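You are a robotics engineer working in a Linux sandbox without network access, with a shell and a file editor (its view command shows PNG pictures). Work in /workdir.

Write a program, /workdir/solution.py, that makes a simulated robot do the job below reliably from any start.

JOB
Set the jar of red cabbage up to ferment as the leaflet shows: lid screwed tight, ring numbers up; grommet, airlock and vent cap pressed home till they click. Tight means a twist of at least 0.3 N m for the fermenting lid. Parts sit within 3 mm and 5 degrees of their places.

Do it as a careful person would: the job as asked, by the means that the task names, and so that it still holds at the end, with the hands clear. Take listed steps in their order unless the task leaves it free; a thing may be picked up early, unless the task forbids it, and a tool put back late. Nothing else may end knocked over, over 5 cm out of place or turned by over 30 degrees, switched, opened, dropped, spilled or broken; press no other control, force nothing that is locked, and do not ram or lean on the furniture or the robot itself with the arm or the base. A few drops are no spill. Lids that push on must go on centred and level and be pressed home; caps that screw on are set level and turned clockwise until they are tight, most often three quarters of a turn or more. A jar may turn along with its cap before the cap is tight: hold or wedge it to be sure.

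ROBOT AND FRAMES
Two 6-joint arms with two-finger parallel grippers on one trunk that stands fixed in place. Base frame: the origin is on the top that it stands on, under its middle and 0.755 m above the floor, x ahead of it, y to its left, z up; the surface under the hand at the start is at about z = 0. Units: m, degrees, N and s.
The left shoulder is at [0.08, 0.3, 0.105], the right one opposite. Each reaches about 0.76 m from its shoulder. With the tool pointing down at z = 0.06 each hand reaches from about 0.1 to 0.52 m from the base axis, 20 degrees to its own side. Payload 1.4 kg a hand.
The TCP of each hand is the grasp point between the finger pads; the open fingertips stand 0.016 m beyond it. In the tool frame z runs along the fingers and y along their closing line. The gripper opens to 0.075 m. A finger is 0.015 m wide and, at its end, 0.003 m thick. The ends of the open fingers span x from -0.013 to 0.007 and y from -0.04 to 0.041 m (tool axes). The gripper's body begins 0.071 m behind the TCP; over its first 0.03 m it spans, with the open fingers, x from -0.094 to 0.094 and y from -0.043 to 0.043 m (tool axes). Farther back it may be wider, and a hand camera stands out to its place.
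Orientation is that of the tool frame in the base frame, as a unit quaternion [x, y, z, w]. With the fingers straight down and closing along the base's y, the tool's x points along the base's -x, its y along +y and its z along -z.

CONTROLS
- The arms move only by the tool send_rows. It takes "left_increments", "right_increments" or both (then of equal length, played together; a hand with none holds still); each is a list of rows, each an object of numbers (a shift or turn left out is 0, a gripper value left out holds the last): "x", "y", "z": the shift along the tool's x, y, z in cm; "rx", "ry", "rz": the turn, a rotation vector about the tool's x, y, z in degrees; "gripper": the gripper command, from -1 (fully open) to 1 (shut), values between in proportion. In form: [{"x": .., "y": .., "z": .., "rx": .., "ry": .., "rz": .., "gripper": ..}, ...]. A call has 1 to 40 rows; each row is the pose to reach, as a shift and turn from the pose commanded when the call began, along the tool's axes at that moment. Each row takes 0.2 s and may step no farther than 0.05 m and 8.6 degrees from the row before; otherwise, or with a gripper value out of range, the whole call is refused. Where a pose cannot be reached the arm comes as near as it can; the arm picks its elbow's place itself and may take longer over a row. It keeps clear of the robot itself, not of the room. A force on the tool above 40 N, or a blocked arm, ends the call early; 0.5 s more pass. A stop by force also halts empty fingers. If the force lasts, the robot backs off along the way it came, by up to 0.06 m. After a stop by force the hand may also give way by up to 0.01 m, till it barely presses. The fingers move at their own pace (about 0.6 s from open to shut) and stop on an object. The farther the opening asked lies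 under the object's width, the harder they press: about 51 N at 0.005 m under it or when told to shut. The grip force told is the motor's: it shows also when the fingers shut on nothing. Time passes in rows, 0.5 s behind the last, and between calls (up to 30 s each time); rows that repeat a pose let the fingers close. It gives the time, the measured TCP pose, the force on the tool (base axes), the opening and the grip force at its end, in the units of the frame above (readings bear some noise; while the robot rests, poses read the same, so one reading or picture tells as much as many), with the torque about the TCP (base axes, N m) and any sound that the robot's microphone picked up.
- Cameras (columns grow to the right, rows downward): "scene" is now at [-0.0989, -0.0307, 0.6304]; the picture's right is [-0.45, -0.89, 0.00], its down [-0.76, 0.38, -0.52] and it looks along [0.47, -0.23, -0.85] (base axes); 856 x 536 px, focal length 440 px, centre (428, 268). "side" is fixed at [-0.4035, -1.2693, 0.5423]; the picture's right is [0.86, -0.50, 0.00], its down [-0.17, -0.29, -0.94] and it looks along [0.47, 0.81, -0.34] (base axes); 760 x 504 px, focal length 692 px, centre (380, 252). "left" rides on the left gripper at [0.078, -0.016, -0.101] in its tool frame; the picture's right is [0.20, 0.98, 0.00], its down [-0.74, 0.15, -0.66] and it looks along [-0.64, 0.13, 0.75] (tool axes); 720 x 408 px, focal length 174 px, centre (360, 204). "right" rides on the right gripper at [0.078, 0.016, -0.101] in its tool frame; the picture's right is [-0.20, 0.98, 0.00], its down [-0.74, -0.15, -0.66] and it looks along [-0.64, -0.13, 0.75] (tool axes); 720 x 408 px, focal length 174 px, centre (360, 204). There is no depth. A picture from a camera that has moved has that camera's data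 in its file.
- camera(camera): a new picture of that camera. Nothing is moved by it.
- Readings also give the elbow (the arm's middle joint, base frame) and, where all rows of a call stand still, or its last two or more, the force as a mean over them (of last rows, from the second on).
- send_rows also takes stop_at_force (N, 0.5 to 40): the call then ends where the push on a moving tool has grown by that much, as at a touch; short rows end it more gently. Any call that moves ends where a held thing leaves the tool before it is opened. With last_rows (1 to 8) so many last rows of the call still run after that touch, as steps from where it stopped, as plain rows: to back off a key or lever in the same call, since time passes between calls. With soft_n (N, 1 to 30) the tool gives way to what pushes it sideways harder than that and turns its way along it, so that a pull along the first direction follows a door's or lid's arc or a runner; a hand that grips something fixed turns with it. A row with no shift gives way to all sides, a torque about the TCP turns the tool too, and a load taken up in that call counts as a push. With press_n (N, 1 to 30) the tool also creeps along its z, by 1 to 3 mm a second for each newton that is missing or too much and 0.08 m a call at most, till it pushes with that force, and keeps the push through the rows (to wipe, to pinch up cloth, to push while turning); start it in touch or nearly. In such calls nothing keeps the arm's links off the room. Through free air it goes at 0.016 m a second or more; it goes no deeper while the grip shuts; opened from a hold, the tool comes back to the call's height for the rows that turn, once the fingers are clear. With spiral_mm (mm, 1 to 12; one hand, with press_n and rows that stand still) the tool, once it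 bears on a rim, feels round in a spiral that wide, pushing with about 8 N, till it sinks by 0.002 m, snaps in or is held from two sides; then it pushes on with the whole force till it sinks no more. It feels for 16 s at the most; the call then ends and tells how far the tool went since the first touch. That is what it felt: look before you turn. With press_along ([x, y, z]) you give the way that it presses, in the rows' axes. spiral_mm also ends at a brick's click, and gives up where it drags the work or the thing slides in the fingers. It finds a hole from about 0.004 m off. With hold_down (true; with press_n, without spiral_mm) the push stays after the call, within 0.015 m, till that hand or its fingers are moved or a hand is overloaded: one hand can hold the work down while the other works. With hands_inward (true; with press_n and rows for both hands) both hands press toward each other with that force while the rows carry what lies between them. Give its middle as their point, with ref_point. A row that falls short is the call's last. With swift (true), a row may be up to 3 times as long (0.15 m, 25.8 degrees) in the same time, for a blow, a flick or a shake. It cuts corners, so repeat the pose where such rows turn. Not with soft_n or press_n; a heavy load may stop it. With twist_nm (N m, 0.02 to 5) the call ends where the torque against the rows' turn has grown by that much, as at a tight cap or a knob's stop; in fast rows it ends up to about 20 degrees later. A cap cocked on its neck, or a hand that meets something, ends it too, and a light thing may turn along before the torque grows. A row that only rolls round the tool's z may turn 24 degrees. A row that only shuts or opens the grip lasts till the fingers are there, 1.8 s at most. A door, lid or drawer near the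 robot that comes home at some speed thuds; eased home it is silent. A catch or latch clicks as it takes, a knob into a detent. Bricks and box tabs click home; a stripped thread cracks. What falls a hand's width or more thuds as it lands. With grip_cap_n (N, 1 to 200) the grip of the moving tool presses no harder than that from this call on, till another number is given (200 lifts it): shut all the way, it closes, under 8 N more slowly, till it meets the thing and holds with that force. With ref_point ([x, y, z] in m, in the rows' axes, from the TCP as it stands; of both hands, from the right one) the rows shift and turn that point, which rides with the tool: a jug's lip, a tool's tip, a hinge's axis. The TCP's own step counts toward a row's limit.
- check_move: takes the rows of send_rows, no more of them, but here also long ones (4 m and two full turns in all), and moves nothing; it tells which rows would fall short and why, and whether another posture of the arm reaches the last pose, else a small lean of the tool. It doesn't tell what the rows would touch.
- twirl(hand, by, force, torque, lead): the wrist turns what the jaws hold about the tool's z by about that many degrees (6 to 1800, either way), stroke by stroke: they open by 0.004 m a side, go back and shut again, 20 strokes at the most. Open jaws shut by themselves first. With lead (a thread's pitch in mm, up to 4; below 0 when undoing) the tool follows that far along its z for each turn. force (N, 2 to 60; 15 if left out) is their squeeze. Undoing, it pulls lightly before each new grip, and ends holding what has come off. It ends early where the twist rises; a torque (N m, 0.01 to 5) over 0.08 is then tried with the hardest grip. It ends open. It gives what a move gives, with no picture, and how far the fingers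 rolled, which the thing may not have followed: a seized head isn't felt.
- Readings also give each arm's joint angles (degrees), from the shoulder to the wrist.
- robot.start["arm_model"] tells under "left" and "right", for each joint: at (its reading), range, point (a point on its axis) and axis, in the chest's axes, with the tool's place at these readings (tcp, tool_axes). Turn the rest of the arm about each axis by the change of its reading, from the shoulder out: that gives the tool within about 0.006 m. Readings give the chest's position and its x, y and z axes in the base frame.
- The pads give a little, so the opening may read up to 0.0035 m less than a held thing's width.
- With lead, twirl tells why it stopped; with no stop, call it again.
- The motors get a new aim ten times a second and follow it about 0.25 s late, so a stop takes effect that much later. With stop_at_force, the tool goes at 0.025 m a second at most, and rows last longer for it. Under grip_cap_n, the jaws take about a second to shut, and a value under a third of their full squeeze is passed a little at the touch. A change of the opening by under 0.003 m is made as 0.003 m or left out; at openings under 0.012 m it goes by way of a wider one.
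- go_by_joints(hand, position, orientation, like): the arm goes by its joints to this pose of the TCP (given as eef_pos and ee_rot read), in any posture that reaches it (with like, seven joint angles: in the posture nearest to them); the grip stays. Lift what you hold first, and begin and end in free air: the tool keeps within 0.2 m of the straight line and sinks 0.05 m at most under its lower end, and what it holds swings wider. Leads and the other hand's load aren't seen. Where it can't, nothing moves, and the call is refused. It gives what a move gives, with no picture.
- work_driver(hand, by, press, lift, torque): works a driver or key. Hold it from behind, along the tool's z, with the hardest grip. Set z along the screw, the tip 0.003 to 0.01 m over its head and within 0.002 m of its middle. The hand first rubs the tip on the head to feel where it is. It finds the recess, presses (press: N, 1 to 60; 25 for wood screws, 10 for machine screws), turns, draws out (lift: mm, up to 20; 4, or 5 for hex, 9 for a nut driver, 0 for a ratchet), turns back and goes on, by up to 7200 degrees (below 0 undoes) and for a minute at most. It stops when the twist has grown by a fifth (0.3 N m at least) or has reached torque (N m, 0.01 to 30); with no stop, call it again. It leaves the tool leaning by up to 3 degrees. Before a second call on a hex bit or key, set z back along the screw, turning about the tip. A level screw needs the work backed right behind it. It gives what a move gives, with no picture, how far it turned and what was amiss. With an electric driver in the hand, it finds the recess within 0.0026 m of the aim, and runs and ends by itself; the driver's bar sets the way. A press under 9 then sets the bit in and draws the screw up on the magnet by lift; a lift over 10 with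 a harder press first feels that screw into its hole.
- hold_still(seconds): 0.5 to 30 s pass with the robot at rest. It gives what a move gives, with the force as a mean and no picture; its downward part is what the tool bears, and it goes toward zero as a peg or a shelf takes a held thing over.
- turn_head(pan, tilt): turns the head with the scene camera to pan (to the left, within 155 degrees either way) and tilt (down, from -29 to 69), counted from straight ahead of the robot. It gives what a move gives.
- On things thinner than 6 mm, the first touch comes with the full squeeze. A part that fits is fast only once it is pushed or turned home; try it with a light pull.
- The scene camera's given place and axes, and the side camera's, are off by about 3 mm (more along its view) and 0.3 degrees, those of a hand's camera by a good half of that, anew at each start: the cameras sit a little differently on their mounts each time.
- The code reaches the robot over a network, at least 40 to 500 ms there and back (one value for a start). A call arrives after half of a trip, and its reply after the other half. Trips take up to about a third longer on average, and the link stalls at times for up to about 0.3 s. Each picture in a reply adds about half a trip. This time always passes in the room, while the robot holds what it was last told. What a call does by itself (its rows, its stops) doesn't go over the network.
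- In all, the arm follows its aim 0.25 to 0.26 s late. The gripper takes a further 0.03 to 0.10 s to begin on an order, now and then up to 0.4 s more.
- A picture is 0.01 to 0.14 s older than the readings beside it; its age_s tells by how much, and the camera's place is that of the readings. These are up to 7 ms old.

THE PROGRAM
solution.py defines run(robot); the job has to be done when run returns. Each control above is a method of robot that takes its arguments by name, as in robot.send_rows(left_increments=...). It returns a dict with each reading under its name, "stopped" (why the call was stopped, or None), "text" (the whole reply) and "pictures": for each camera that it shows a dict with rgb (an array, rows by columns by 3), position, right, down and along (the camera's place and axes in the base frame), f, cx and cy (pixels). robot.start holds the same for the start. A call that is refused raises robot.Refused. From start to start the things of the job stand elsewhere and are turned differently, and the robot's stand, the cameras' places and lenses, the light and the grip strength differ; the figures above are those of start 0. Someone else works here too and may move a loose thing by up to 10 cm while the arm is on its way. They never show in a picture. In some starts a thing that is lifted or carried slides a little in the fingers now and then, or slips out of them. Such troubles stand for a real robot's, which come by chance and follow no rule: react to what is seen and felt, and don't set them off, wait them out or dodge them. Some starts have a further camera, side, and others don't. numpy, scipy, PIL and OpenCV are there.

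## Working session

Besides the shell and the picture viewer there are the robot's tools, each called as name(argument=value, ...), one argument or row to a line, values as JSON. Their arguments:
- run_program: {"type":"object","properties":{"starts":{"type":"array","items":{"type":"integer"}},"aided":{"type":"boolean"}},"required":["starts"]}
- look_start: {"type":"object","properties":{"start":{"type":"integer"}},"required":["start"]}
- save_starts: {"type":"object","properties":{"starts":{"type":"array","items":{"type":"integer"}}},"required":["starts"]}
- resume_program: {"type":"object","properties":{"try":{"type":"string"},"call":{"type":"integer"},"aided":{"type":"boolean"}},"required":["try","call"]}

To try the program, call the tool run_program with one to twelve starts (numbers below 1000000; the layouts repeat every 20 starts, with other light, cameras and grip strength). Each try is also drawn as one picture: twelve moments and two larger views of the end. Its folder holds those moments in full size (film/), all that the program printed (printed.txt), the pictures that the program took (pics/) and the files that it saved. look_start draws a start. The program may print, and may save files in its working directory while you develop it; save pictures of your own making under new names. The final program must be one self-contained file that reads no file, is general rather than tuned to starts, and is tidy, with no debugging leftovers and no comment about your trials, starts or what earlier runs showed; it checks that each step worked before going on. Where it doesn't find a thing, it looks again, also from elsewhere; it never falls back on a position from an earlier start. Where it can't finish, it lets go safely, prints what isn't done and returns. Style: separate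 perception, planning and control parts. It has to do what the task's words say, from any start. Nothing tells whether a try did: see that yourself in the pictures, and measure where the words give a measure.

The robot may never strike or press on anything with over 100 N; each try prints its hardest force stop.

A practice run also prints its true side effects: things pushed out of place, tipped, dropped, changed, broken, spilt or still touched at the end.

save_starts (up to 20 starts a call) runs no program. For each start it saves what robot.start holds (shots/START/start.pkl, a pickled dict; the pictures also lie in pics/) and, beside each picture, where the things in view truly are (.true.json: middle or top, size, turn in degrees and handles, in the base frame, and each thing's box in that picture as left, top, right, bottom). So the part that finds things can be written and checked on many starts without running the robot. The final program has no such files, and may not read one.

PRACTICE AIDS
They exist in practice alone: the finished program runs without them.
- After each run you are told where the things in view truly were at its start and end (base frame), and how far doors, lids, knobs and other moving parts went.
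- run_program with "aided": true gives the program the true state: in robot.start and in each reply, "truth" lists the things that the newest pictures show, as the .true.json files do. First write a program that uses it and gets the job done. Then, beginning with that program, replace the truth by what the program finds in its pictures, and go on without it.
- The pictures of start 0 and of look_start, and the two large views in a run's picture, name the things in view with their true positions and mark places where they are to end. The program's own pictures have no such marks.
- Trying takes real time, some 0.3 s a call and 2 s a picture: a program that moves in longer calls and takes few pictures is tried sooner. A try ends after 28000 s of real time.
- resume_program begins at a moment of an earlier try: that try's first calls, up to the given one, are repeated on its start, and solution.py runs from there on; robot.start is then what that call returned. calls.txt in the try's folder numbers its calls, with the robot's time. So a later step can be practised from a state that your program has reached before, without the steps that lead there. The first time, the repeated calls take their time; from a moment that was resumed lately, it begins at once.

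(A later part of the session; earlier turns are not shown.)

```bash
cd /workdir && cat src/p4_parts.py
```

```text
# ======================================================================================
# Perception: finding and measuring the parts
# ======================================================================================

SWELL = 0.5  # Pixels by which blur and shading may make a whole outline look wider or narrower.


def likeness(part, rgb):
    """How much (0 to 1) colours look like the part rather than like its surroundings."""
    colours = Colour.of(rgb)
    other = np.minimum(np.minimum(*[ground.misfit(colours) for ground in GROUNDS]) + 1, 14)
    return 1 / (1 + np.exp(np.minimum((part.colour.misfit(colours) - other) / 2, 30)))


class Edges:
    """The edges of a part that should show in a view, and where in the picture they are found."""

    def __init__(self, part, T, view, others, reach):
        self.view = view
        edges = part.shape.outline(T, view.eye)
        seen = view.sees(edges[0], others)
        points, runs, outs, self.outer = (column[seen] for column in edges)
        self.shown = seen[edges[3]].mean()
        if not self.shown:
            return
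        self.local = apply(inverse(T), points)
        at, self.normal = view.across(points, runs, outs)
        self.pixel = view.depth(T[:3, 3]) / view.focal
        self.reach = max(2.0, reach / self.pixel)
        step = max(0.5, self.reach / 30)
        band = int(np.clip(2 * MM / self.pixel, 2.5, 6) / step + 1.5)
        offsets = np.arange(-np.ceil(self.reach / step) - band - 1, np.ceil(self.reach / step) + band + 1.5) * step
        rgb = view.profiles(view.image, at, self.normal, offsets)
        like = np.cumsum(likeness(part, rgb), 1)
        inside = (like[:, band - 1:-band - 1] - like[:, :-2 * band]) / (band - 1)
        outside = (like[:, 2 * band:] - like[:, band + 1:1 - band]) / (band - 1)
        change = norm(rgb[:, 2:] - rgb[:, :-2])[:, band - 1:1 - band]
        fitting = np.where(self.outer[:, None], (0.4 + 0.6 * inside) * (1 - 0.4 * outside),
                           0.25 + 0.5 * np.maximum(inside, outside))
        self.offsets = offsets[band:-band]
        self.score = np.sqrt(change / (change + 40)) * fitting
        offset, strength = peak(np.sqrt(change) * fitting, self.offsets, 0.8 * self.reach)
        self.target = at + offset[:, None] * self.normal
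        self.trust = np.clip(strength / 1.2 - 0.7, 0, 1)
        self.contrast = (inside - outside)[:, inside.shape[1] // 2]

    def rate(self, T, steps, blur):
        """How well the picture's edges would agree with the part after each of many steps from pose T."""
        shifts = steps @ self.equations(T)[1][:, :6].T
        step = self.offsets[1] - self.offsets[0]
        score = cv2.GaussianBlur(self.score.astype(np.float32), (0, 1), blur / self.pixel / step)
        index = np.clip((shifts - self.offsets[0]) / step + 0.5, 0, len(self.offsets) - 1).astype(int)
        return score[np.arange(len(score)), index].mean(1) * self.shown

    def equations(self, T):
        """Misses in pixels, and their change with the part's pose and with the camera's."""
        points = apply(T, self.local)
        slope = self.view.slope(points, self.normal)
        rows = np.c_[slope, np.cross(points - T[:3, 3], slope), -slope, np.cross(slope, points - self.view.eye)]
        return dot(self.target - self.view.project(points), self.normal), rows


class Sighting:
    """Where a part is taken to be, and how well pictures bear that out.

    `match` is the share of its outline that has the part's colour on the inside only, `sharp` the
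    share that lies on an edge of the picture, and `shown` how many whole outlines were in sight.
    `seen` is its pose with the error of one camera's pose left in, so that it cancels for that hand.
    For a part that is `held`, `cov` is the doubt of how it lies in that hand.
    """

    def __init__(self, part, T, cov, held=False):
        self.part, self.T, self.seen, self.cov, self.held = part, T, T, cov, held
        self.match = self.sharp = self.shown = self.surprise = 0.0
        self.views = []

    @property
    def place(self):
        return self.T[:3, 3]

    @property
    def axis(self):
        return self.T[:3, 2]

    @property
    def solid(self):
        return Solid(self.part.shape, self.T)

    @property
    def quality(self):
        return (0.4 * self.match + 0.6 * self.sharp) * min(1.0, 0.5 + self.shown / 2)

    def judge(self, found):
        self.edges = found  # DEV
        if found:
            weights = [edges.shown / edges.pixel for edges in found]
            fits = [edges.trust * (np.abs(edges.equations(self.T)[0]) < 0.9) for edges in found]
            self.shown = sum(edges.shown for edges in found)
            self.match = np.average([edges.contrast[edges.outer].mean() for edges in found], weights=weights)
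            self.sharp = np.average([fit.mean() for fit in fits], weights=weights)


def roughly(guess, views, others=()):
    """The pose, of those that the guess allows, at which most of the part's edges show in the views."""
    rng = np.random.default_rng(0)
    found = [Edges(guess.part, guess.T, view, others, 14 * MM) for view in views]
    found = [edges for edges in found if edges.shown > 0.08]
    mean, spread, prior = np.zeros(6), guess.cov, np.linalg.inv(guess.cov)
    for blur in (1.2, 0.8, 0.5) if found else ():
        steps = rng.multivariate_normal(mean, spread, 700)
        score = sum(edges.rate(guess.T, steps, blur * MM) for edges in found) / sum(edges.shown for edges in found)
        elite = steps[np.argsort(0.002 * dot(steps, steps @ prior) - score)[:15]]
        mean, spread = elite[:8].mean(0), np.cov(elite.T) + 0.1 * spread
    return Sighting(guess.part, nudged(guess.T, mean), guess.cov)


def fit_parts(guesses, views, others=(), reaches=(3, 2, 1.2, 1), starts=()):
    """Fits the poses of parts, and of the cameras too, to the parts' edges in the views. It begins at
    the guesses and the views' poses, or at the starts. The first part may ride with the first camera."""
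    sightings = [Sighting(guess.part, guess.T, guess.cov) for guess in guesses]
    cameras = [copy.copy(view) for view in views]
    unknowns, firsts = sightings + cameras, list(guesses) + list(views)
    for unknown, T in zip(unknowns, starts):
        unknown.T = T
    prior, links = block_diag(*[np.linalg.inv(first.cov) for first in firsts]), np.eye(6 * len(firsts))
    if guesses[0].held:
        links[:6, 6 * len(guesses):6 * len(guesses) + 6] = -carried(guesses[0].place - views[0].eye)

    def strays():
        aims = [first.T for first in firsts]
        if guesses[0].held:
            aims[0] = cameras[0].T @ inverse(views[0].T) @ aims[0]
        return np.concatenate([difference(aim, now.T) for aim, now in zip(aims, unknowns)])

    for reach in reaches:
        found = []
        for i, sighting in enumerate(sightings):
            rest = [other.solid for other in sightings if other is not sighting] + list(others)
            for j, camera in enumerate(cameras, len(sightings)):
                edges = Edges(sighting.part, sighting.T, camera, rest, reach * MM)
                if edges.shown > 0.08:
                    found.append((sighting, edges, np.r_[6 * i:6 * i + 6, 6 * j:6 * j + 6]))
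        for _ in range(3):
            information, pull = links.T @ prior @ links, links.T @ prior @ strays()
            for sighting, edges, index in found:
                misses, rows = edges.equations(sighting.T)
                weight = edges.trust * robust_weight(misses, 0.6 * edges.reach) / (0.4 * edges.reach) ** 2
                outer = weight * edges.outer
                weights = np.diag(weight) - np.outer(outer, outer) / (outer.sum() + SWELL ** -2)
                information[np.ix_(index, index)] += rows.T @ weights @ rows
                pull[index] += rows.T @ weights @ misses
            for unknown, step in zip(unknowns, np.linalg.solve(information, pull).reshape(-1, 6)):
                unknown.T = nudged(unknown.T, step)
    cov = np.linalg.inv(information)
    for i, sighting in enumerate(sightings):
        sighting.judge([edges for owner, edges, _ in found if owner is sighting])
        sighting.cov, sighting.surprise = cov[6 * i:6 * i + 6, 6 * i:6 * i + 6], strays() @ prior @ strays()
        sighting.seen, sighting.views = views[0].T @ inverse(cameras[0].T) @ sighting.T, cameras
    return sightings


def aligned(view, marks, others):
    """The view, shifted across its line of sight to where the most edges of some landmarks show."""
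    shifts = np.transpose(grid(*[np.arange(-7, 7.1, 0.5) * MM] * 2))
    steps = np.c_[shifts @ along_axis(view.eye, marks[-1].place - view.eye)[:3, :2].T, np.zeros((len(shifts), 3))]
    score, shown = 0, 1e-9
    for mark in marks:
        edges = Edges(mark.part, mark.T, view, [other.solid for other in marks if other is not mark] + others, 9 * MM)
        if edges.shown > 0.08:
            score, shown = score + edges.rate(mark.T, steps, 0.6 * MM), shown + edges.shown
    view = copy.copy(view)
    view.T = nudged(view.T, -steps[(score / shown - 0.002 * np.square(norm(shifts) / (2 * MM))).argmax()])
    return view


def gauge(guess, marks, views, others):
    """Fits a part together with landmarks on the jar, which set the frame. The cameras may be off by
    more than they think, and the part by more than its guess allows, so the fit is begun thrice."""
    def merit(sightings):
        weights = [mark.shown + 0.01 for mark in sightings[1:]]
        return (sightings[0].quality + np.average([mark.sharp for mark in sightings[1:]], weights=weights)
                - 0.002 * sightings[0].surprise)

    views = [copy.copy(view) for view in views]
    for view in views:
        view.cov = view.cov + spread_of(1.5 * MM, 0.15 * DEG)
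    shifted = [aligned(view, marks, [guess.solid] + others) for view in views]
    start = shifted[0].T @ inverse(views[0].T) @ guess.T if guess.held else guess.T
    wide = Sighting(guess.part, guess.T, 9 * guess.cov, guess.held)
    rough = roughly(Sighting(guess.part, start, wide.cov), shifted, [mark.solid for mark in marks] + others)
    rest = [known.T for known in marks + shifted]
    tries = [fit_parts([first] + marks, views, others, reaches, starts) for first, reaches, starts in (
        (guess, (4, 3, 2, 1.2, 1), ()), (guess, (3, 2, 1.2, 1), [start] + rest), (wide, (3, 2, 1.2, 1), [rough.T] + rest))]
    say("    merits", np.array([merit(sightings) for sightings in tries]))  # DEV
    return tries[np.argmax([merit(sightings) - handicap for sightings, handicap in zip(tries, (0, 0, 0.06))])]


def sunk_float(views):
    """The pose of the float, if it shows pale yellow through the airlock's wall near its place."""
    T = home(FLOAT)
    steps = np.transpose(grid(*[np.arange(-4, 4.1, 0.4) * MM] * 2, np.arange(-3, 3.1, 0.75) * MM))
    falls = []
    for view in views:
        points, runs, outs, outer = FLOAT.shape.outline(T, view.eye)
        used = outer & view.sees(points) & (points[:, Z] > T[Z, 3] - 6 * MM)
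        if used.any():
            smooth = cv2.GaussianBlur(view.image, (0, 0), 0.7) + 6
            yellow = np.log(smooth[..., :2].mean(-1) / smooth[..., 2])
            band = view.across(points[used], runs[used], outs[used])[1] * MM * view.focal / view.depth(T[:3, 3])
            at = view.project(points[used] + steps[:, None])
            falls.append(np.clip(view.sample(yellow, at - band) - view.sample(yellow, at + band), -0.1, 0.15))
    score = np.hstack(falls).mean(1) if falls else np.zeros(len(steps))
    say("    sunk float %.3f" % score.max(), steps[score.argmax()] / MM)  # DEV
    return pose(steps[score.argmax()]) @ T if score.max() > 0.035 else None


def settled(part, T):
    """The pose near T in which a part lies still on the board, on the table or across the board's edge."""
    shape, axis = part.shape, T[:3, Z]
    centre = apply(T, [shape.centre_of_mass])[0]
    hinge = unit(np.cross(UP, axis))
    if abs(axis[Z]) > np.cos(45 * DEG) and not (part is LID and axis[Z] < 0 and norm(axis[:2]) > 0.4):
        hinge = np.eye(3)[1 - (np.abs(centre[:2]) - BOARD_HALF).argmax()]
    outward = np.cross(hinge, UP)
    tilt = np.round(np.arctan2(axis @ outward, axis[Z]) / DEG) * DEG
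    for span in (12, 12, 12):
        tilts = tilt + np.arange(-span, span + 1) * DEG
        poses = pose(centre, np.c_[outward, hinge, UP]) @ turn(Y, tilts) @ pose(-shape.centre_of_mass)
        points = apply(poses, shape.surface)
        lifts = (ground(points) - points[..., Z]).max(1)
        if tilts[lifts.argmin()] == tilt:
            break
        tilt = tilts[lifts.argmin()]
    return pose(UP * lifts.min()) @ poses[lifts.argmin()]


def rested(part, T, slack=4 * MM):
    """A guess that a part lies still near a pose. Away from the board's edge, that fixes its height and tilt."""
    T = settled(part, T)
    doubt = 1 if np.ptp(ground(apply(T, part.shape.corners * 1.1))) < 1 * MM or np.abs(T[Z, Z] % 1 - 0.5) > 0.499 else 4
    return Sighting(part, T, spread_of((slack, slack, 0.4 * doubt * MM), (0.6 * doubt * DEG, 0.6 * doubt * DEG, slack / 0.03)))


def ways_to_rest(part, spot):
    """Guesses at how a part rests near a spot, each with its handicap."""
    beyond = np.abs(spot[:2]) - BOARD_HALF
    shifts = (0, -8 * MM, 8 * MM) if -8 * MM < beyond.max() < part.shape.reach + 8 * MM else (0,)
    outward = np.eye(3)[beyond.argmax()] * np.sign(spot)
    guesses = []
    for tilt, handicap in part.rests.items():
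        for heading in np.arange(8 if np.sin(tilt) > 0.1 else 1) * np.pi / 4:
            axis, ways = Shape.revolve((np.sin(tilt), np.cos(tilt)), heading), []
            for shift in shifts:
                way = rested(part, along_axis(spot + shift * outward - axis * part.shape.surface[:, Z].mean(), axis), 7 * MM)
                if all(abs(way.place[Z] - other.place[Z]) > 3 * MM for other in ways):
                    ways.append(way)
            guesses += [(way, handicap) for way in ways]
    return guesses


def blobs(part, view):
    """Spots on the table where the view shows a patch of about the part's colour and size."""
    mask = (likeness(part, cv2.GaussianBlur(view.image, (0, 0), 0.8)) > 0.5).astype(np.uint8)
    mask = cv2.morphologyEx(cv2.morphologyEx(mask, cv2.MORPH_CLOSE, np.ones((3, 3))), cv2.MORPH_OPEN, np.ones((3, 3)))
    _, _, stats, centres = cv2.connectedComponentsWithStats(mask)
    rays = np.c_[(centres[1:] - view.centre) / view.focal, np.ones(len(centres) - 1)]
    depth = (BOARD_TOP + 6 * MM - view.eye[2]) / np.minimum(rays @ view.T[2, :3], -1e-3)
    spots = view.eye + depth[:, None] * rays @ view.T[:3, :3].T
    area = stats[1:, cv2.CC_STAT_AREA] * (depth / view.focal) ** 2 / norm(rays)
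    share = area / (np.pi * part.shape.radius * max(part.shape.radius, part.shape.height / 2))
    fits = (share > 0.2) & (share < 2.5) & (np.abs(spots[:, :2]) < WORK_AREA).all(1) & view.sees(spots, SCREENS[1:])
    return spots[fits], np.exp(-np.log(share[fits]) ** 2)


def sharpest(views, point, count, others=()):
    """The views that show a point best, each from another direction."""
    points = point + np.r_[np.eye(3), -np.eye(3)[:2]] * 12 * MM
    worth = np.array([view.sees(points, others).mean() ** 2 * view.focal / norm(point - view.eye) * (view.fit > 0.5)
                      for view in views]) * np.linspace(0.8, 1, len(views))
    rays = np.array([view.eye - point for view in views])
    chosen = []
    while len(chosen) < count and worth.any():
        chosen.append(worth.argmax())
        worth *= np.clip(angle_between(rays, rays[chosen[-1]]) / (30 * DEG) - 0.1, 0, 1)
    return [views[i] for i in chosen]


def fit_resting(start, views, others):
    """The best fit near a start of a part that lies still. It may lean on something else, though seldom."""
    part, lying = start.part, start
    for reaches in ((3, 2), (2, 1.2, 1)):
        lying = fit_parts([rested(part, lying.T)], views, others, reaches)[0]
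    leaning = fit_parts([Sighting(part, start.T, spread_of(5 * MM, 8 * DEG))], views, others)[0]
    return leaning if leaning.quality > lying.quality + 0.15 and len(views) > 1 else lying


def examine(part, views, spot, others):
    """The best fit of a part that rests near a spot, whichever way it lies."""
    def best_first(tries):
        return sorted(tries, key=lambda pair: pair[1] - pair[0].quality)

    tries = best_first((fit_parts([roughly(guess, views[:3], others)], views[:3], others, (3, 1.5))[0], handicap)
                       for guess, handicap in ways_to_rest(part, spot))
    return best_first((fit_resting(rough, views, others), handicap) for rough, handicap in tries[:4])[0][0]


def search(part, views, others=()):
    """The best sighting of a part that rests anywhere in the views, or None."""
    spots, worth = (np.concatenate(column) for column in zip(*[blobs(part, view) for view in views]))
    for body in others:
        worth = worth * (body.distance(spots) > 0)
    best = None
    for _ in range(5):
        near = norm(spots[:, None] - spots) < 15 * MM
        if not worth.any() or (best and best.quality > 0.7):
            break
        group = near[(near @ worth * (worth > 0)).argmax()]
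        spot = np.average(spots[group], 0, worth[group])
        sighting = examine(part, sharpest(views, spot, 4, others), spot, others)
        worth = worth * ~group
        if sighting.quality > (best.quality if best else 0.3):
            best = sighting
    return best


def look_over(known, view, earlier, others):
    """Fits a resting part anew in a fresh view, helped by earlier ones if it is still there."""
    guess = Sighting(known.part, known.T, spread_of(np.array([5, 5, 1]) * MM, np.array([2, 2, 6]) * DEG))
    alone = fit_parts([roughly(guess, [view], others)], [view], others)[0]
    if alone.shown > 0.5 and (alone.quality < 0.35 or norm(alone.place - known.place) > 6 * MM):
        return alone
    return fit_resting(alone if alone.shown > 0.5 else known, [view] + earlier, others)
```

```bash
cd /workdir && cat src/p5_plan.py
```

```text
# ======================================================================================
# Planning
# ======================================================================================

TRAVEL_GAP = 22 * MM
SELF_GAP = 7 * MM
ARMS_GAP = 14 * MM
HOVER = 65 * MM
HARDEST_PUSH = 34
PARKED = (-30, 0.22, 0.2, 16)
TURNS = np.arange(72) * 5 * DEG
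WIDEST_LEAD = 27 * DEG


def skin(block, spacing):
    """Points on the edges of a block and across its faces."""
    a, b = block.corners[np.array([(t[i - 1], t[i]) for t in ConvexHull(block.corners).simplices for i in range(3)]).T]
    points = np.concatenate([block.corners] + [np.linspace(p, q, int(norm(q - p) / spacing) + 2) for p, q in zip(a, b)])
    first = np.unique(np.round(points / spacing), axis=0, return_index=True)[1]
    return points[np.union1d(first, np.arange(len(block.corners)))]


class Body:
    """An arm with its hand, and what that holds, as points that must keep clear of things."""

    FINGER = np.concatenate([points[(points[:, 2] > -12 * MM) == tip] for points, tip in
                             ((skin(FINGERS[1], 4 * MM), True), (skin(FINGERS[1], 12 * MM), False))])
    HAND = np.concatenate([skin(block, 24 * MM) for block in HAND_BODY + HAND_CAMERA])
    LINKS = {i: points[points[:, 0] > (0.1 if i == 1 else -1)]
             for i, points in ((i, skin(ARM_LINKS[i], 45 * MM)) for i in (1, 2, 3))}

    def __init__(self, model, opening, held=None):
        self.model = model
        finger = self.FINGER + (0, opening / 2, 0)
        exact = np.concatenate([finger, finger * (1, -1, 1)] + ([held.corners] if held else []))
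        self.points = np.concatenate([exact, self.HAND])
        self.pads = np.repeat([0, 6 * MM, 10 * MM], [len(exact), len(self.HAND), sum(map(len, self.LINKS.values()))])

    def gaps(self, q, obstacles):
        """For each posture, the gap to each obstacle, to the arm itself and to the table, as far as it is small."""
        frames = self.model.chain(np.atleast_2d(q))
        points = np.concatenate([apply(frames[-1], self.points)] + [apply(frames[i], p) for i, p in self.LINKS.items()], 1)
        lows, highs, far = points.min(1), points.max(1), 40 * MM
        gaps = np.full((len(points), len(obstacles) + 2), far - 10 * MM)
        gaps[:, -1] = np.minimum(gaps[:, -1], (points[..., 2] - self.pads).min(1))
        for i in (0, 1):
            own = ARM_LINKS[i].distance(apply(inverse(frames[i]) @ frames[-1], self.HAND)).min(1)
            gaps[:, -2] = np.minimum(gaps[:, -2], own - SELF_GAP)
        for k, obstacle in enumerate(obstacles):
            low, high = obstacle.corners.min(0) - far, obstacle.corners.max(0) + far
            close = np.flatnonzero(((lows < high) & (highs > low)).all(1))
            i, j = np.nonzero(((points[close] > low) & (points[close] < high)).all(-1))
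            np.minimum.at(gaps[:, k], close[i], obstacle.distance(points[close[i], j]) - self.pads[j])
        return gaps

    def cost(self, poses, obstacles, least_gap=0.5 * MM, least_margin=2.5 * DEG):
        """How awkward each series of tool poses is, by nearness to joint limits and obstacles."""
        q = self.model.joints_for(poses)
        margin = self.model.arm.margin(q).min(1)
        cost, able = np.full(len(q), np.inf), margin > least_margin
        if able.any():
            gaps = self.gaps(q[able].reshape(-1, 6), obstacles).reshape(able.sum(), q.shape[1], -1).min(1)
            crowding = np.exp(-np.maximum(gaps, 0) / (5 * MM)).sum(1)
            cost[able] = np.where(gaps.min(1) > least_gap, 2 * crowding + 2 * np.exp(-margin[able] / (8 * DEG)), np.inf)
        return cost + 0.3 * np.square(np.nan_to_num(q[:, 0, 4:])).sum(1)


def between(arm, a, b, spacing):
    """Postures on the straight way from one to another, evenly and closely enough to check."""
    tools = arm.forward(np.linspace(a, b, 8))
    length = max(norm(np.diff(tools[:, :3, 3], axis=0)).sum(), 0.13 * np.abs(b - a).max())
    return np.linspace(a, b, int(length / spacing) + 2)


def waypoints(start, goal, spread, rng):
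    """Postures to try on the way between two: near either with the arm raised, and at random between them."""
    ends = np.repeat([start, goal], 40, 0)
    raised = ends - rng.uniform(0, 1, (80, 1)) * (0, 2 * spread, 0, 0, 0, 0) + rng.normal(size=(80, 6)) * spread / 3
    share = np.clip(rng.uniform(-0.3, 1.3, (240, 1)), 0, 1)
    anywhere = start + share * (goal - start) + rng.normal(size=(240, 6)) * spread * np.array([1, 1, 1, 1, 0.5, 0.5])
    return rng.permutation(np.r_[raised, anywhere])


def route(body, start, goal, obstacles, rng):
    """Postures between which the arm can go straight from start to goal, or None."""
    arm = body.model.arm
    nodes = np.array([start, goal])
    at_ends = body.gaps(nodes, obstacles) - 2 * MM

    def clear(i, j, gap):
        need = np.min([at_ends[k] for k in (i, j) if k < 2] + [np.full(at_ends.shape[1], gap)], 0)
        postures = between(arm, nodes[i], nodes[j], 12 * MM)
        return all((body.gaps(some, obstacles) >= need).all() for some in (postures[1::4], postures))

    if clear(0, 1, TRAVEL_GAP):
        return nodes
    for spread, gap in ((15, 1), (30, 1), (20, 0.8), (45, 0.8), (12, 0.6), (30, 0.6)):
        tried, gap = waypoints(start, goal, spread * DEG, rng), gap * TRAVEL_GAP
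        tried = tried[arm.margin(tried) > 4 * DEG]
        nodes = np.concatenate([nodes[:2], tried[body.gaps(tried, obstacles).min(1) > gap + 5 * MM][:70]])
        lengths = norm((nodes[:, None] - nodes) * (1, 1, 1, 0.7, 0.5, 0.3)) + 0.1
        checked = set()
        for _ in range(250):
            before = dijkstra(lengths, indices=0, return_predecessors=True)[1]
            if before[1] < 0:
                break
            way = [1]
            while way[0]:
                way.insert(0, before[way[0]])
            for i, j in zip(way, way[1:]):
                if (i, j) not in checked and not clear(i, j, gap):
                    lengths[i, j] = lengths[j, i] = np.inf
                    break
                checked.add((i, j))
            else:
                return nodes[way]
    return None


def eased(count):
    """Shares of a way, one a row, that gather and lose speed gently."""
    rows = np.arange(1, count + 1)
    speeds = np.minimum(np.minimum(rows, rows[::-1]), 3)
    return np.cumsum(speeds) / speeds.sum()


def paced(arm, a, b, stride):
    """Postures, one a row, on the straight way from one to another."""
    shares = np.linspace(0, 1, 25)
    tools = arm.forward(a + shares[:, None] * (b - a))
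    steps = inverse(tools[:-1]) @ tools[1:]
    gone = np.r_[0, np.cumsum(np.maximum(norm(steps[:, :3, 3]), 0.3 * norm(spin_vector(steps[:, :3, :3]))) + 1e-9)]
    return a + np.interp(eased(int(gone[-1] / stride) + 3) * gone[-1], gone, shares)[:, None] * (b - a)


def straight(A, B, stride):
    """Poses, one a row, on the straight line from one to another."""
    step = difference(B, A)
    length = max(norm(step[:3]), 0.2 * norm(step[3:]))
    return np.array([nudged(A, share * step) for share in eased(int(length / stride) + 3)])


def standing(model, side, heading, reach, height, lean, roll=0, swing=0):
    """A posture by the tool's heading inward from its shoulder, its reach, height and lean (degrees)."""
    inward = DEG if side == "right" else -DEG
    place = model.arm.foot * (1, 1, 0) + (reach * np.cos(heading * inward), reach * np.sin(heading * inward), height)
    return model.arm.joints_for(pose(place) @ turn(Z, (heading + swing) * inward) @ turn(Y, np.pi - lean * DEG)
                                @ turn(Z, roll * inward))


def clearing(model, q, opening=FULL_OPENING):
    """The room that the other arm has to leave to an arm in a posture."""
    return [block.grown(ARMS_GAP) for block in model.blocks(q, opening)]


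def beside(models, side):
    """The room that an arm has to leave to the other one while that is parked."""
    other = SIDES[1 - SIDES.index(side)]
    return clearing(models[other], standing(models[other], other, *PARKED))


def hold_of(part, lean, tips):
    """A part's pose in the tool frame when the fingers meet its axis at a lean, with their tips at a
    height over its foot."""
    down = np.array([np.sin(lean), 0, np.cos(lean)])
    touch = np.array([2, 0, 10] if abs(lean) < 45 * DEG else [2, 0, 7]) * MM
    height = tips + ((FINGERTIP - touch) @ down).max()
    return pose(touch + down * (height - part.shape.height / 2)) @ turn(Y, np.pi + lean)


def pinched(hold):
    """The nearest hold with the part's axis midway between the pads, where they force it to be."""
    axis = unit(hold[:3, Z] * (1, 0, 1))
    return pose(hold[:3, 3] * (1, 0, 1)) @ turn(Y, np.arctan2(axis[X], axis[Z]))


def working_holds(step):
    """Holds with which a part can be put in its place, each with its width between the fingers and a cost."""
    return [(hold_of(step.part, lean, tips), step.width, 0.15 * i + 0.6 * j)
            for i, lean in enumerate(step.leans) for j, tips in enumerate(step.tips)]


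def carrying_holds(step):
    """Holds that may serve to carry a part to a better spot."""
    part, leans = step.part, np.arange(-120, 121, 12) * DEG
    holds = [(hold_of(part, lean, tips), step.width, 0) for lean in leans for tips in step.tips]
    if part in (GROMMET, FLOAT):
        holds += [(pose((2 * MM, 0, 10 * MM)) @ turn(X, angle), part.shape.height, 0.5) for angle in (-90 * DEG, 90 * DEG)]
    if part is RING:
        inner, outer = part.shape.section[:2, 0]
        holds += [(pose((0, sign * (inner + outer) / 2, 0)) @ hold_of(part, lean, step.tips[0]), outer - inner, 0.5)
                  for lean in leans[8:13] for sign in (-1, 1)]
    return holds


def tool_for(part_pose, hold, like):
    """The tool pose that gives a held part a pose, turned about the part's axis to be most like another."""
    rest = inverse(part_pose) @ like @ hold
    return part_pose @ turn(Z, np.arctan2(rest[1, 0] - rest[0, 1], rest[0, 0] + rest[1, 1])) @ inverse(hold)


def backed(tool, distance):
    """Tool pose(s) lifted as straight up as can be without a shift along the fingers' closing line."""
    closing = tool[..., :3, Y]
    return pose(tool[..., :3, 3] + distance * unit(UP - closing * closing[..., 2:]), tool[..., :3, :3])


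def way_out(body, tool, distance, obstacles):
    """The tool pose, upward or straight back, to which a hand best draws away from what is near, or None."""
    up = backed(tool, 1.0)[:3, 3] - tool[:3, 3]
    share, tilt = grid(np.linspace(0, 1, 5), np.array([0, 7, -7, 14, -14, 21]) * DEG)
    ways, gone = unit(up + share[:, None] * (-tool[:3, Z] - up)), np.linspace(0.25, 1, 4)
    tools = pose(tool[:3, 3] + ways[:, None] * gone[:, None] * distance, tool[:3, :3]) @ turn(Y, np.outer(tilt, gone))
    cost = body.cost(tools, obstacles, -8 * MM, 0.6 * DEG) + 3 * np.abs(tilt)
    return tools[cost.argmin(), -1] if np.isfinite(cost.min()) else None


class Grasp:
    """Fingers round a resting part: of which hand, how the part lies between them, how wide it is
    there, the tool's pose and the opening."""

    def __init__(self, side, hold, width, tool=None, opening=None, cost=np.inf):
        self.side, self.hold, self.width, self.tool, self.opening, self.cost = side, hold, width, tool, opening, cost

    def resembles(self, other):
        return (self.side == other.side and norm(difference(self.hold, other.hold) / np.repeat([4 * MM, 15 * DEG], 3)) < 1
                and angle_between(self.tool[:3, Y], other.tool[:3, Y]) < 30 * DEG)


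def cheapest(grasps):
    return sorted((grasp for grasp in grasps if np.isfinite(grasp.cost)), key=lambda grasp: grasp.cost)


def best_grasp(side, model, hold, width, solid, obstacles):
    """The least awkward turn about a resting part's axis from which to take it with a given hold."""
    tools = solid.T @ turn(Z, TURNS) @ inverse(hold)
    tools = tools[tools[:, Z, Z] < -0.6]
    options = [Grasp(side, hold, width)]
    for spare, surcharge in ((18 * MM, 0), (9 * MM, 0.7)) if len(tools) else ():
        opening = min(FULL_OPENING, width + spare)
        cost = Body(model, opening).cost(np.stack([backed(tools, d) for d in (0, 20 * MM, HOVER)], 1), obstacles + [solid])
        cost = cost + surcharge + 4 * np.square(tools[:, Z, Y])
        options.append(Grasp(side, hold, width, tools[cost.argmin()], opening, cost.min()))
    return min(options, key=lambda grasp: grasp.cost)


def grasps_of(models, holds, solid, obstacles, shunned=()):
    """The ways to take a part with some holds, best first; those like the shunned ones count as worse."""
    grasps = []
    for side in SIDES:
        in_the_way = obstacles + beside(models, side)
        for hold, width, surcharge in holds:
            grasp = best_grasp(side, models[side], hold, width, solid, in_the_way)
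            if np.isfinite(grasp.cost):
                grasp.cost += surcharge + 2 * sum(grasp.resembles(other) for other in shunned)
                grasps.append(grasp)
    return cheapest(grasps)


def deepest(step, hold):
    """How far down the fingers take a part."""
    tips = apply(inverse(hold), FINGERTIP)[:, Z].min() + step.part.shape.height / 2
    return step.entry - (tips - 3 * MM) if step.finish == "drop" else step.seat


def clockwise_runs(able):
    """For each of the turns, how many of the next ones clockwise are possible."""
    runs = np.zeros(len(able))
    for _ in range(len(able)):
        runs = np.where(able, np.roll(runs, 1) + 1, 0)
    return runs


def strength(model, tools, point):
    """How hard a point of the tool can push down from each pose: the joints have to be aimed ahead for that."""
    q = model.joints_for(tools)
    lead = model.torques(q, point, -UP) / STIFFNESS
    spare = np.where(lead > 0, model.arm.high - q, q - model.arm.low) - 2 * DEG
    return np.clip(np.nan_to_num((np.minimum(spare, WIDEST_LEAD) / (np.abs(lead) + 1e-9)).min(-1)), 0, HARDEST_PUSH)


def best_placing(model, step, hold, base_pose, obstacles):
    """The tool pose with which a held part is best brought home, and what that costs."""
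    heights = (deepest(step, hold), step.entry + 14 * MM)
    tools = np.stack([step.goal(base_pose, h) @ turn(Z, TURNS) @ inverse(hold) for h in heights], 1)
    cost = Body(model, step.width + 8 * MM).cost(tools, obstacles, -0.5 * MM)
    if step.finish == "screw":
        runs = np.minimum(clockwise_runs(np.isfinite(cost)) * TURNS[1], 200 * DEG)
        cost = np.where(runs > 60 * DEG, 0.3 * cost + 200 * DEG - runs, np.inf)
    if step.part is AIRLOCK:
        cost += np.maximum(0, 26 - strength(model, tools[:, 0], hold[:3, 3])) / 5
    return tools[cost.argmin(), 0], cost.min()


def slanted(tool, foot, axis, low, angle, shift):
    """A tool pose tilted about a point of the tool frame, so that one side dips along an axis,
    and shifted toward that side."""
    middle = apply(tool, [foot])[0]
    return pose(middle + shift * low, spin(angle * np.cross(axis, low))) @ pose(-middle) @ tool


def plan_pressing(models, step, part_pose, obstacles, shunned=()):
    """How both fingertips of a hand best bear on a part's top, or None."""
    options = []
    for side, lean in itertools.product(SIDES, np.array([10, 18, 26, 34, 42, 50, 58, -15, -30, -45]) * DEG):
        down = np.array([np.sin(lean), 0, np.cos(lean)])
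        touch = FINGERTIP[(FINGERTIP @ down).argmax()]
        hold = pose(touch + down * step.part.shape.height / 2) @ turn(Y, np.pi + lean)
        tools = part_pose @ turn(Z, TURNS) @ inverse(hold)
        cost = Body(models[side], step.crown).cost(np.stack([tools, backed(tools, 20 * MM)], 1), obstacles)
        cost += abs(lean) + (HARDEST_PUSH - strength(models[side], tools, touch)) / 4
        options.append(Grasp(side, hold, step.crown, tools[cost.argmin()], step.crown, cost.min()))
        options[-1].cost += 2 * sum(options[-1].resembles(other) for other in shunned)
    return next(iter(cheapest(options)), None)


def plan_transfer(models, step, part_pose, base_pose, obstacles, shunned=()):
    """The best grasp of a part after which it can be put in its place, or None."""
    grasps = grasps_of(models, working_holds(step), Solid(step.part.shape, part_pose), obstacles, shunned)
    for grasp in grasps:
        grasp.cost += best_placing(models[grasp.side], step, grasp.hold, base_pose, obstacles)[1]
    return next(iter(cheapest(grasps)), None)


def resting_places(part, obstacles):
    """Poses in which a part can rest on the roomiest spots of the board."""
    spots = np.transpose(grid(np.arange(-60, 61, 20), np.arange(-250, 251, 10), [BOARD_TOP / MM])) * MM
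    gaps = np.min([obstacle.distance(spots + 10 * MM * UP) for obstacle in obstacles if obstacle is not BOARD], 0)
    gaps = np.minimum(np.minimum(gaps, 0.6 * (norm(spots[:, :2]) - 50 * MM)), 60 * MM) - 0.05 * norm(spots)
    axes = [] if part is AIRLOCK else [UP]
    if part in ROLLERS:
        axes += list(Shape.revolve((1, 0), TURNS[::6]))
    poses = []
    for _ in range(5):
        spot = spots[gaps.argmax()]
        gaps[norm(spots - spot) < 60 * MM] = -np.inf
        for axis in axes:
            T = along_axis(spot, axis)
            poses.append(pose(UP * (BOARD_TOP - apply(T, part.shape.corners)[:, Z].min())) @ T)
    return poses


def plan_setting_down(models, step, held, base_pose, obstacles):
    """How a held part is best set down, given the grasp that holds it, or None. The cost includes
    that of taking it from there to its place."""
    solids = [Solid(step.part.shape, T) for T in resting_places(step.part, obstacles)]
    solids = [solid for solid in solids
              if min(obstacle.distance(solid.corners).min() for obstacle in obstacles if obstacle is not BOARD) > 12 * MM]
    in_the_way = obstacles + beside(models, held.side)
    ways = cheapest(best_grasp(held.side, models[held.side], held.hold, held.width, solid, in_the_way) for solid in solids)[:8]
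    for way in ways:
        onward = plan_transfer(models, step, way.tool @ way.hold, base_pose, obstacles)
        way.cost += onward.cost if onward else 30
    return next(iter(cheapest(ways)), None)


def plan_shifting(models, step, part_pose, base_pose, obstacles, shunned=()):
    """The best grasp with which a part can be carried to a better spot, or None."""
    grasps = grasps_of(models, carrying_holds(step), Solid(step.part.shape, part_pose), obstacles, shunned)
    for grasp in grasps[:8]:
        way = plan_setting_down(models, step, grasp, base_pose, obstacles)
        if way and way.cost < 30:
            return grasp
    return None


def vantages(model, lens, points, line, elevation, hiding, obstacles, rng):
    """Postures, best first, from which a hand's camera sees some points well: from about an elevation
    and, if a level line is given, along that. The lens is any view of that camera."""
    body, middle = Body(model, FULL_OPENING), points.mean(0)

    def framing(q):
        cameras = model.tool(q) @ model.lens()
        at, ahead = lens.project(points, cameras), apply(inverse(cameras), [middle])[:, 0]
        framed = ((at > 25) & (at < lens.size - 25)).all((1, 2)) & (ahead[:, Z] > 0.05)
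        rays = unit(cameras[:, :3, 3] - middle)
        worth = np.exp(-np.square((np.arcsin(rays[:, Z]) - elevation) / (22 * DEG))) / np.maximum(norm(ahead), 0.12)
        return worth * framed * (model.arm.margin(q) > 6 * DEG) * (1 if line is None else np.square(rays @ line))

    def best_of(q, count):
        q = q[np.isfinite(q).all(1)]
        worth = framing(q)
        tried = np.argsort(-worth * rng.uniform(size=len(q)))[:min(count, np.count_nonzero(worth))]
        free = tried[body.gaps(q[tried], obstacles).min(1) > TRAVEL_GAP] if len(tried) else tried
        free = free[np.argsort(-worth[free])[:40]]
        for i in free:
            eye, blocks = (model.tool(q[i]) @ model.lens())[:3, 3], hiding + model.blocks(q[i], FULL_OPENING, False)
            worth[i] *= np.mean(~np.any([block.hides(eye, points) for block in blocks], 0)) ** 2
        return q[free[np.argsort(-worth[free])]]

    count = 10000
    around, up, distance = (rng.uniform(*span, count) for span in
                            ((-np.pi, np.pi), (elevation - 14 * DEG, elevation + 20 * DEG), (0.11, 0.3)))
    eyes = middle + distance[:, None] * Shape.revolve(np.c_[np.cos(up), np.sin(up)], around)
    q = rng.uniform(-1, 1, (count, 6)) * (0, 0, 0, 45, 60, 100) * DEG + (0, 0, 0, 55 * DEG, 0, 0)
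    q[:, 0] = np.arctan2(*(apply(inverse(model.base), [middle])[0] - model.arm.foot)[1::-1])
    rough = best_of(model.joints_for(pose(eyes, (model.tool(q) @ model.lens())[:, :3, :3]) @ inverse(model.lens())), 700)
    near = np.repeat(rough[:6], 150, 0)
    return np.concatenate([best_of(near + rng.normal(size=near.shape) * 5 * DEG, 400)[:3], rough])
```

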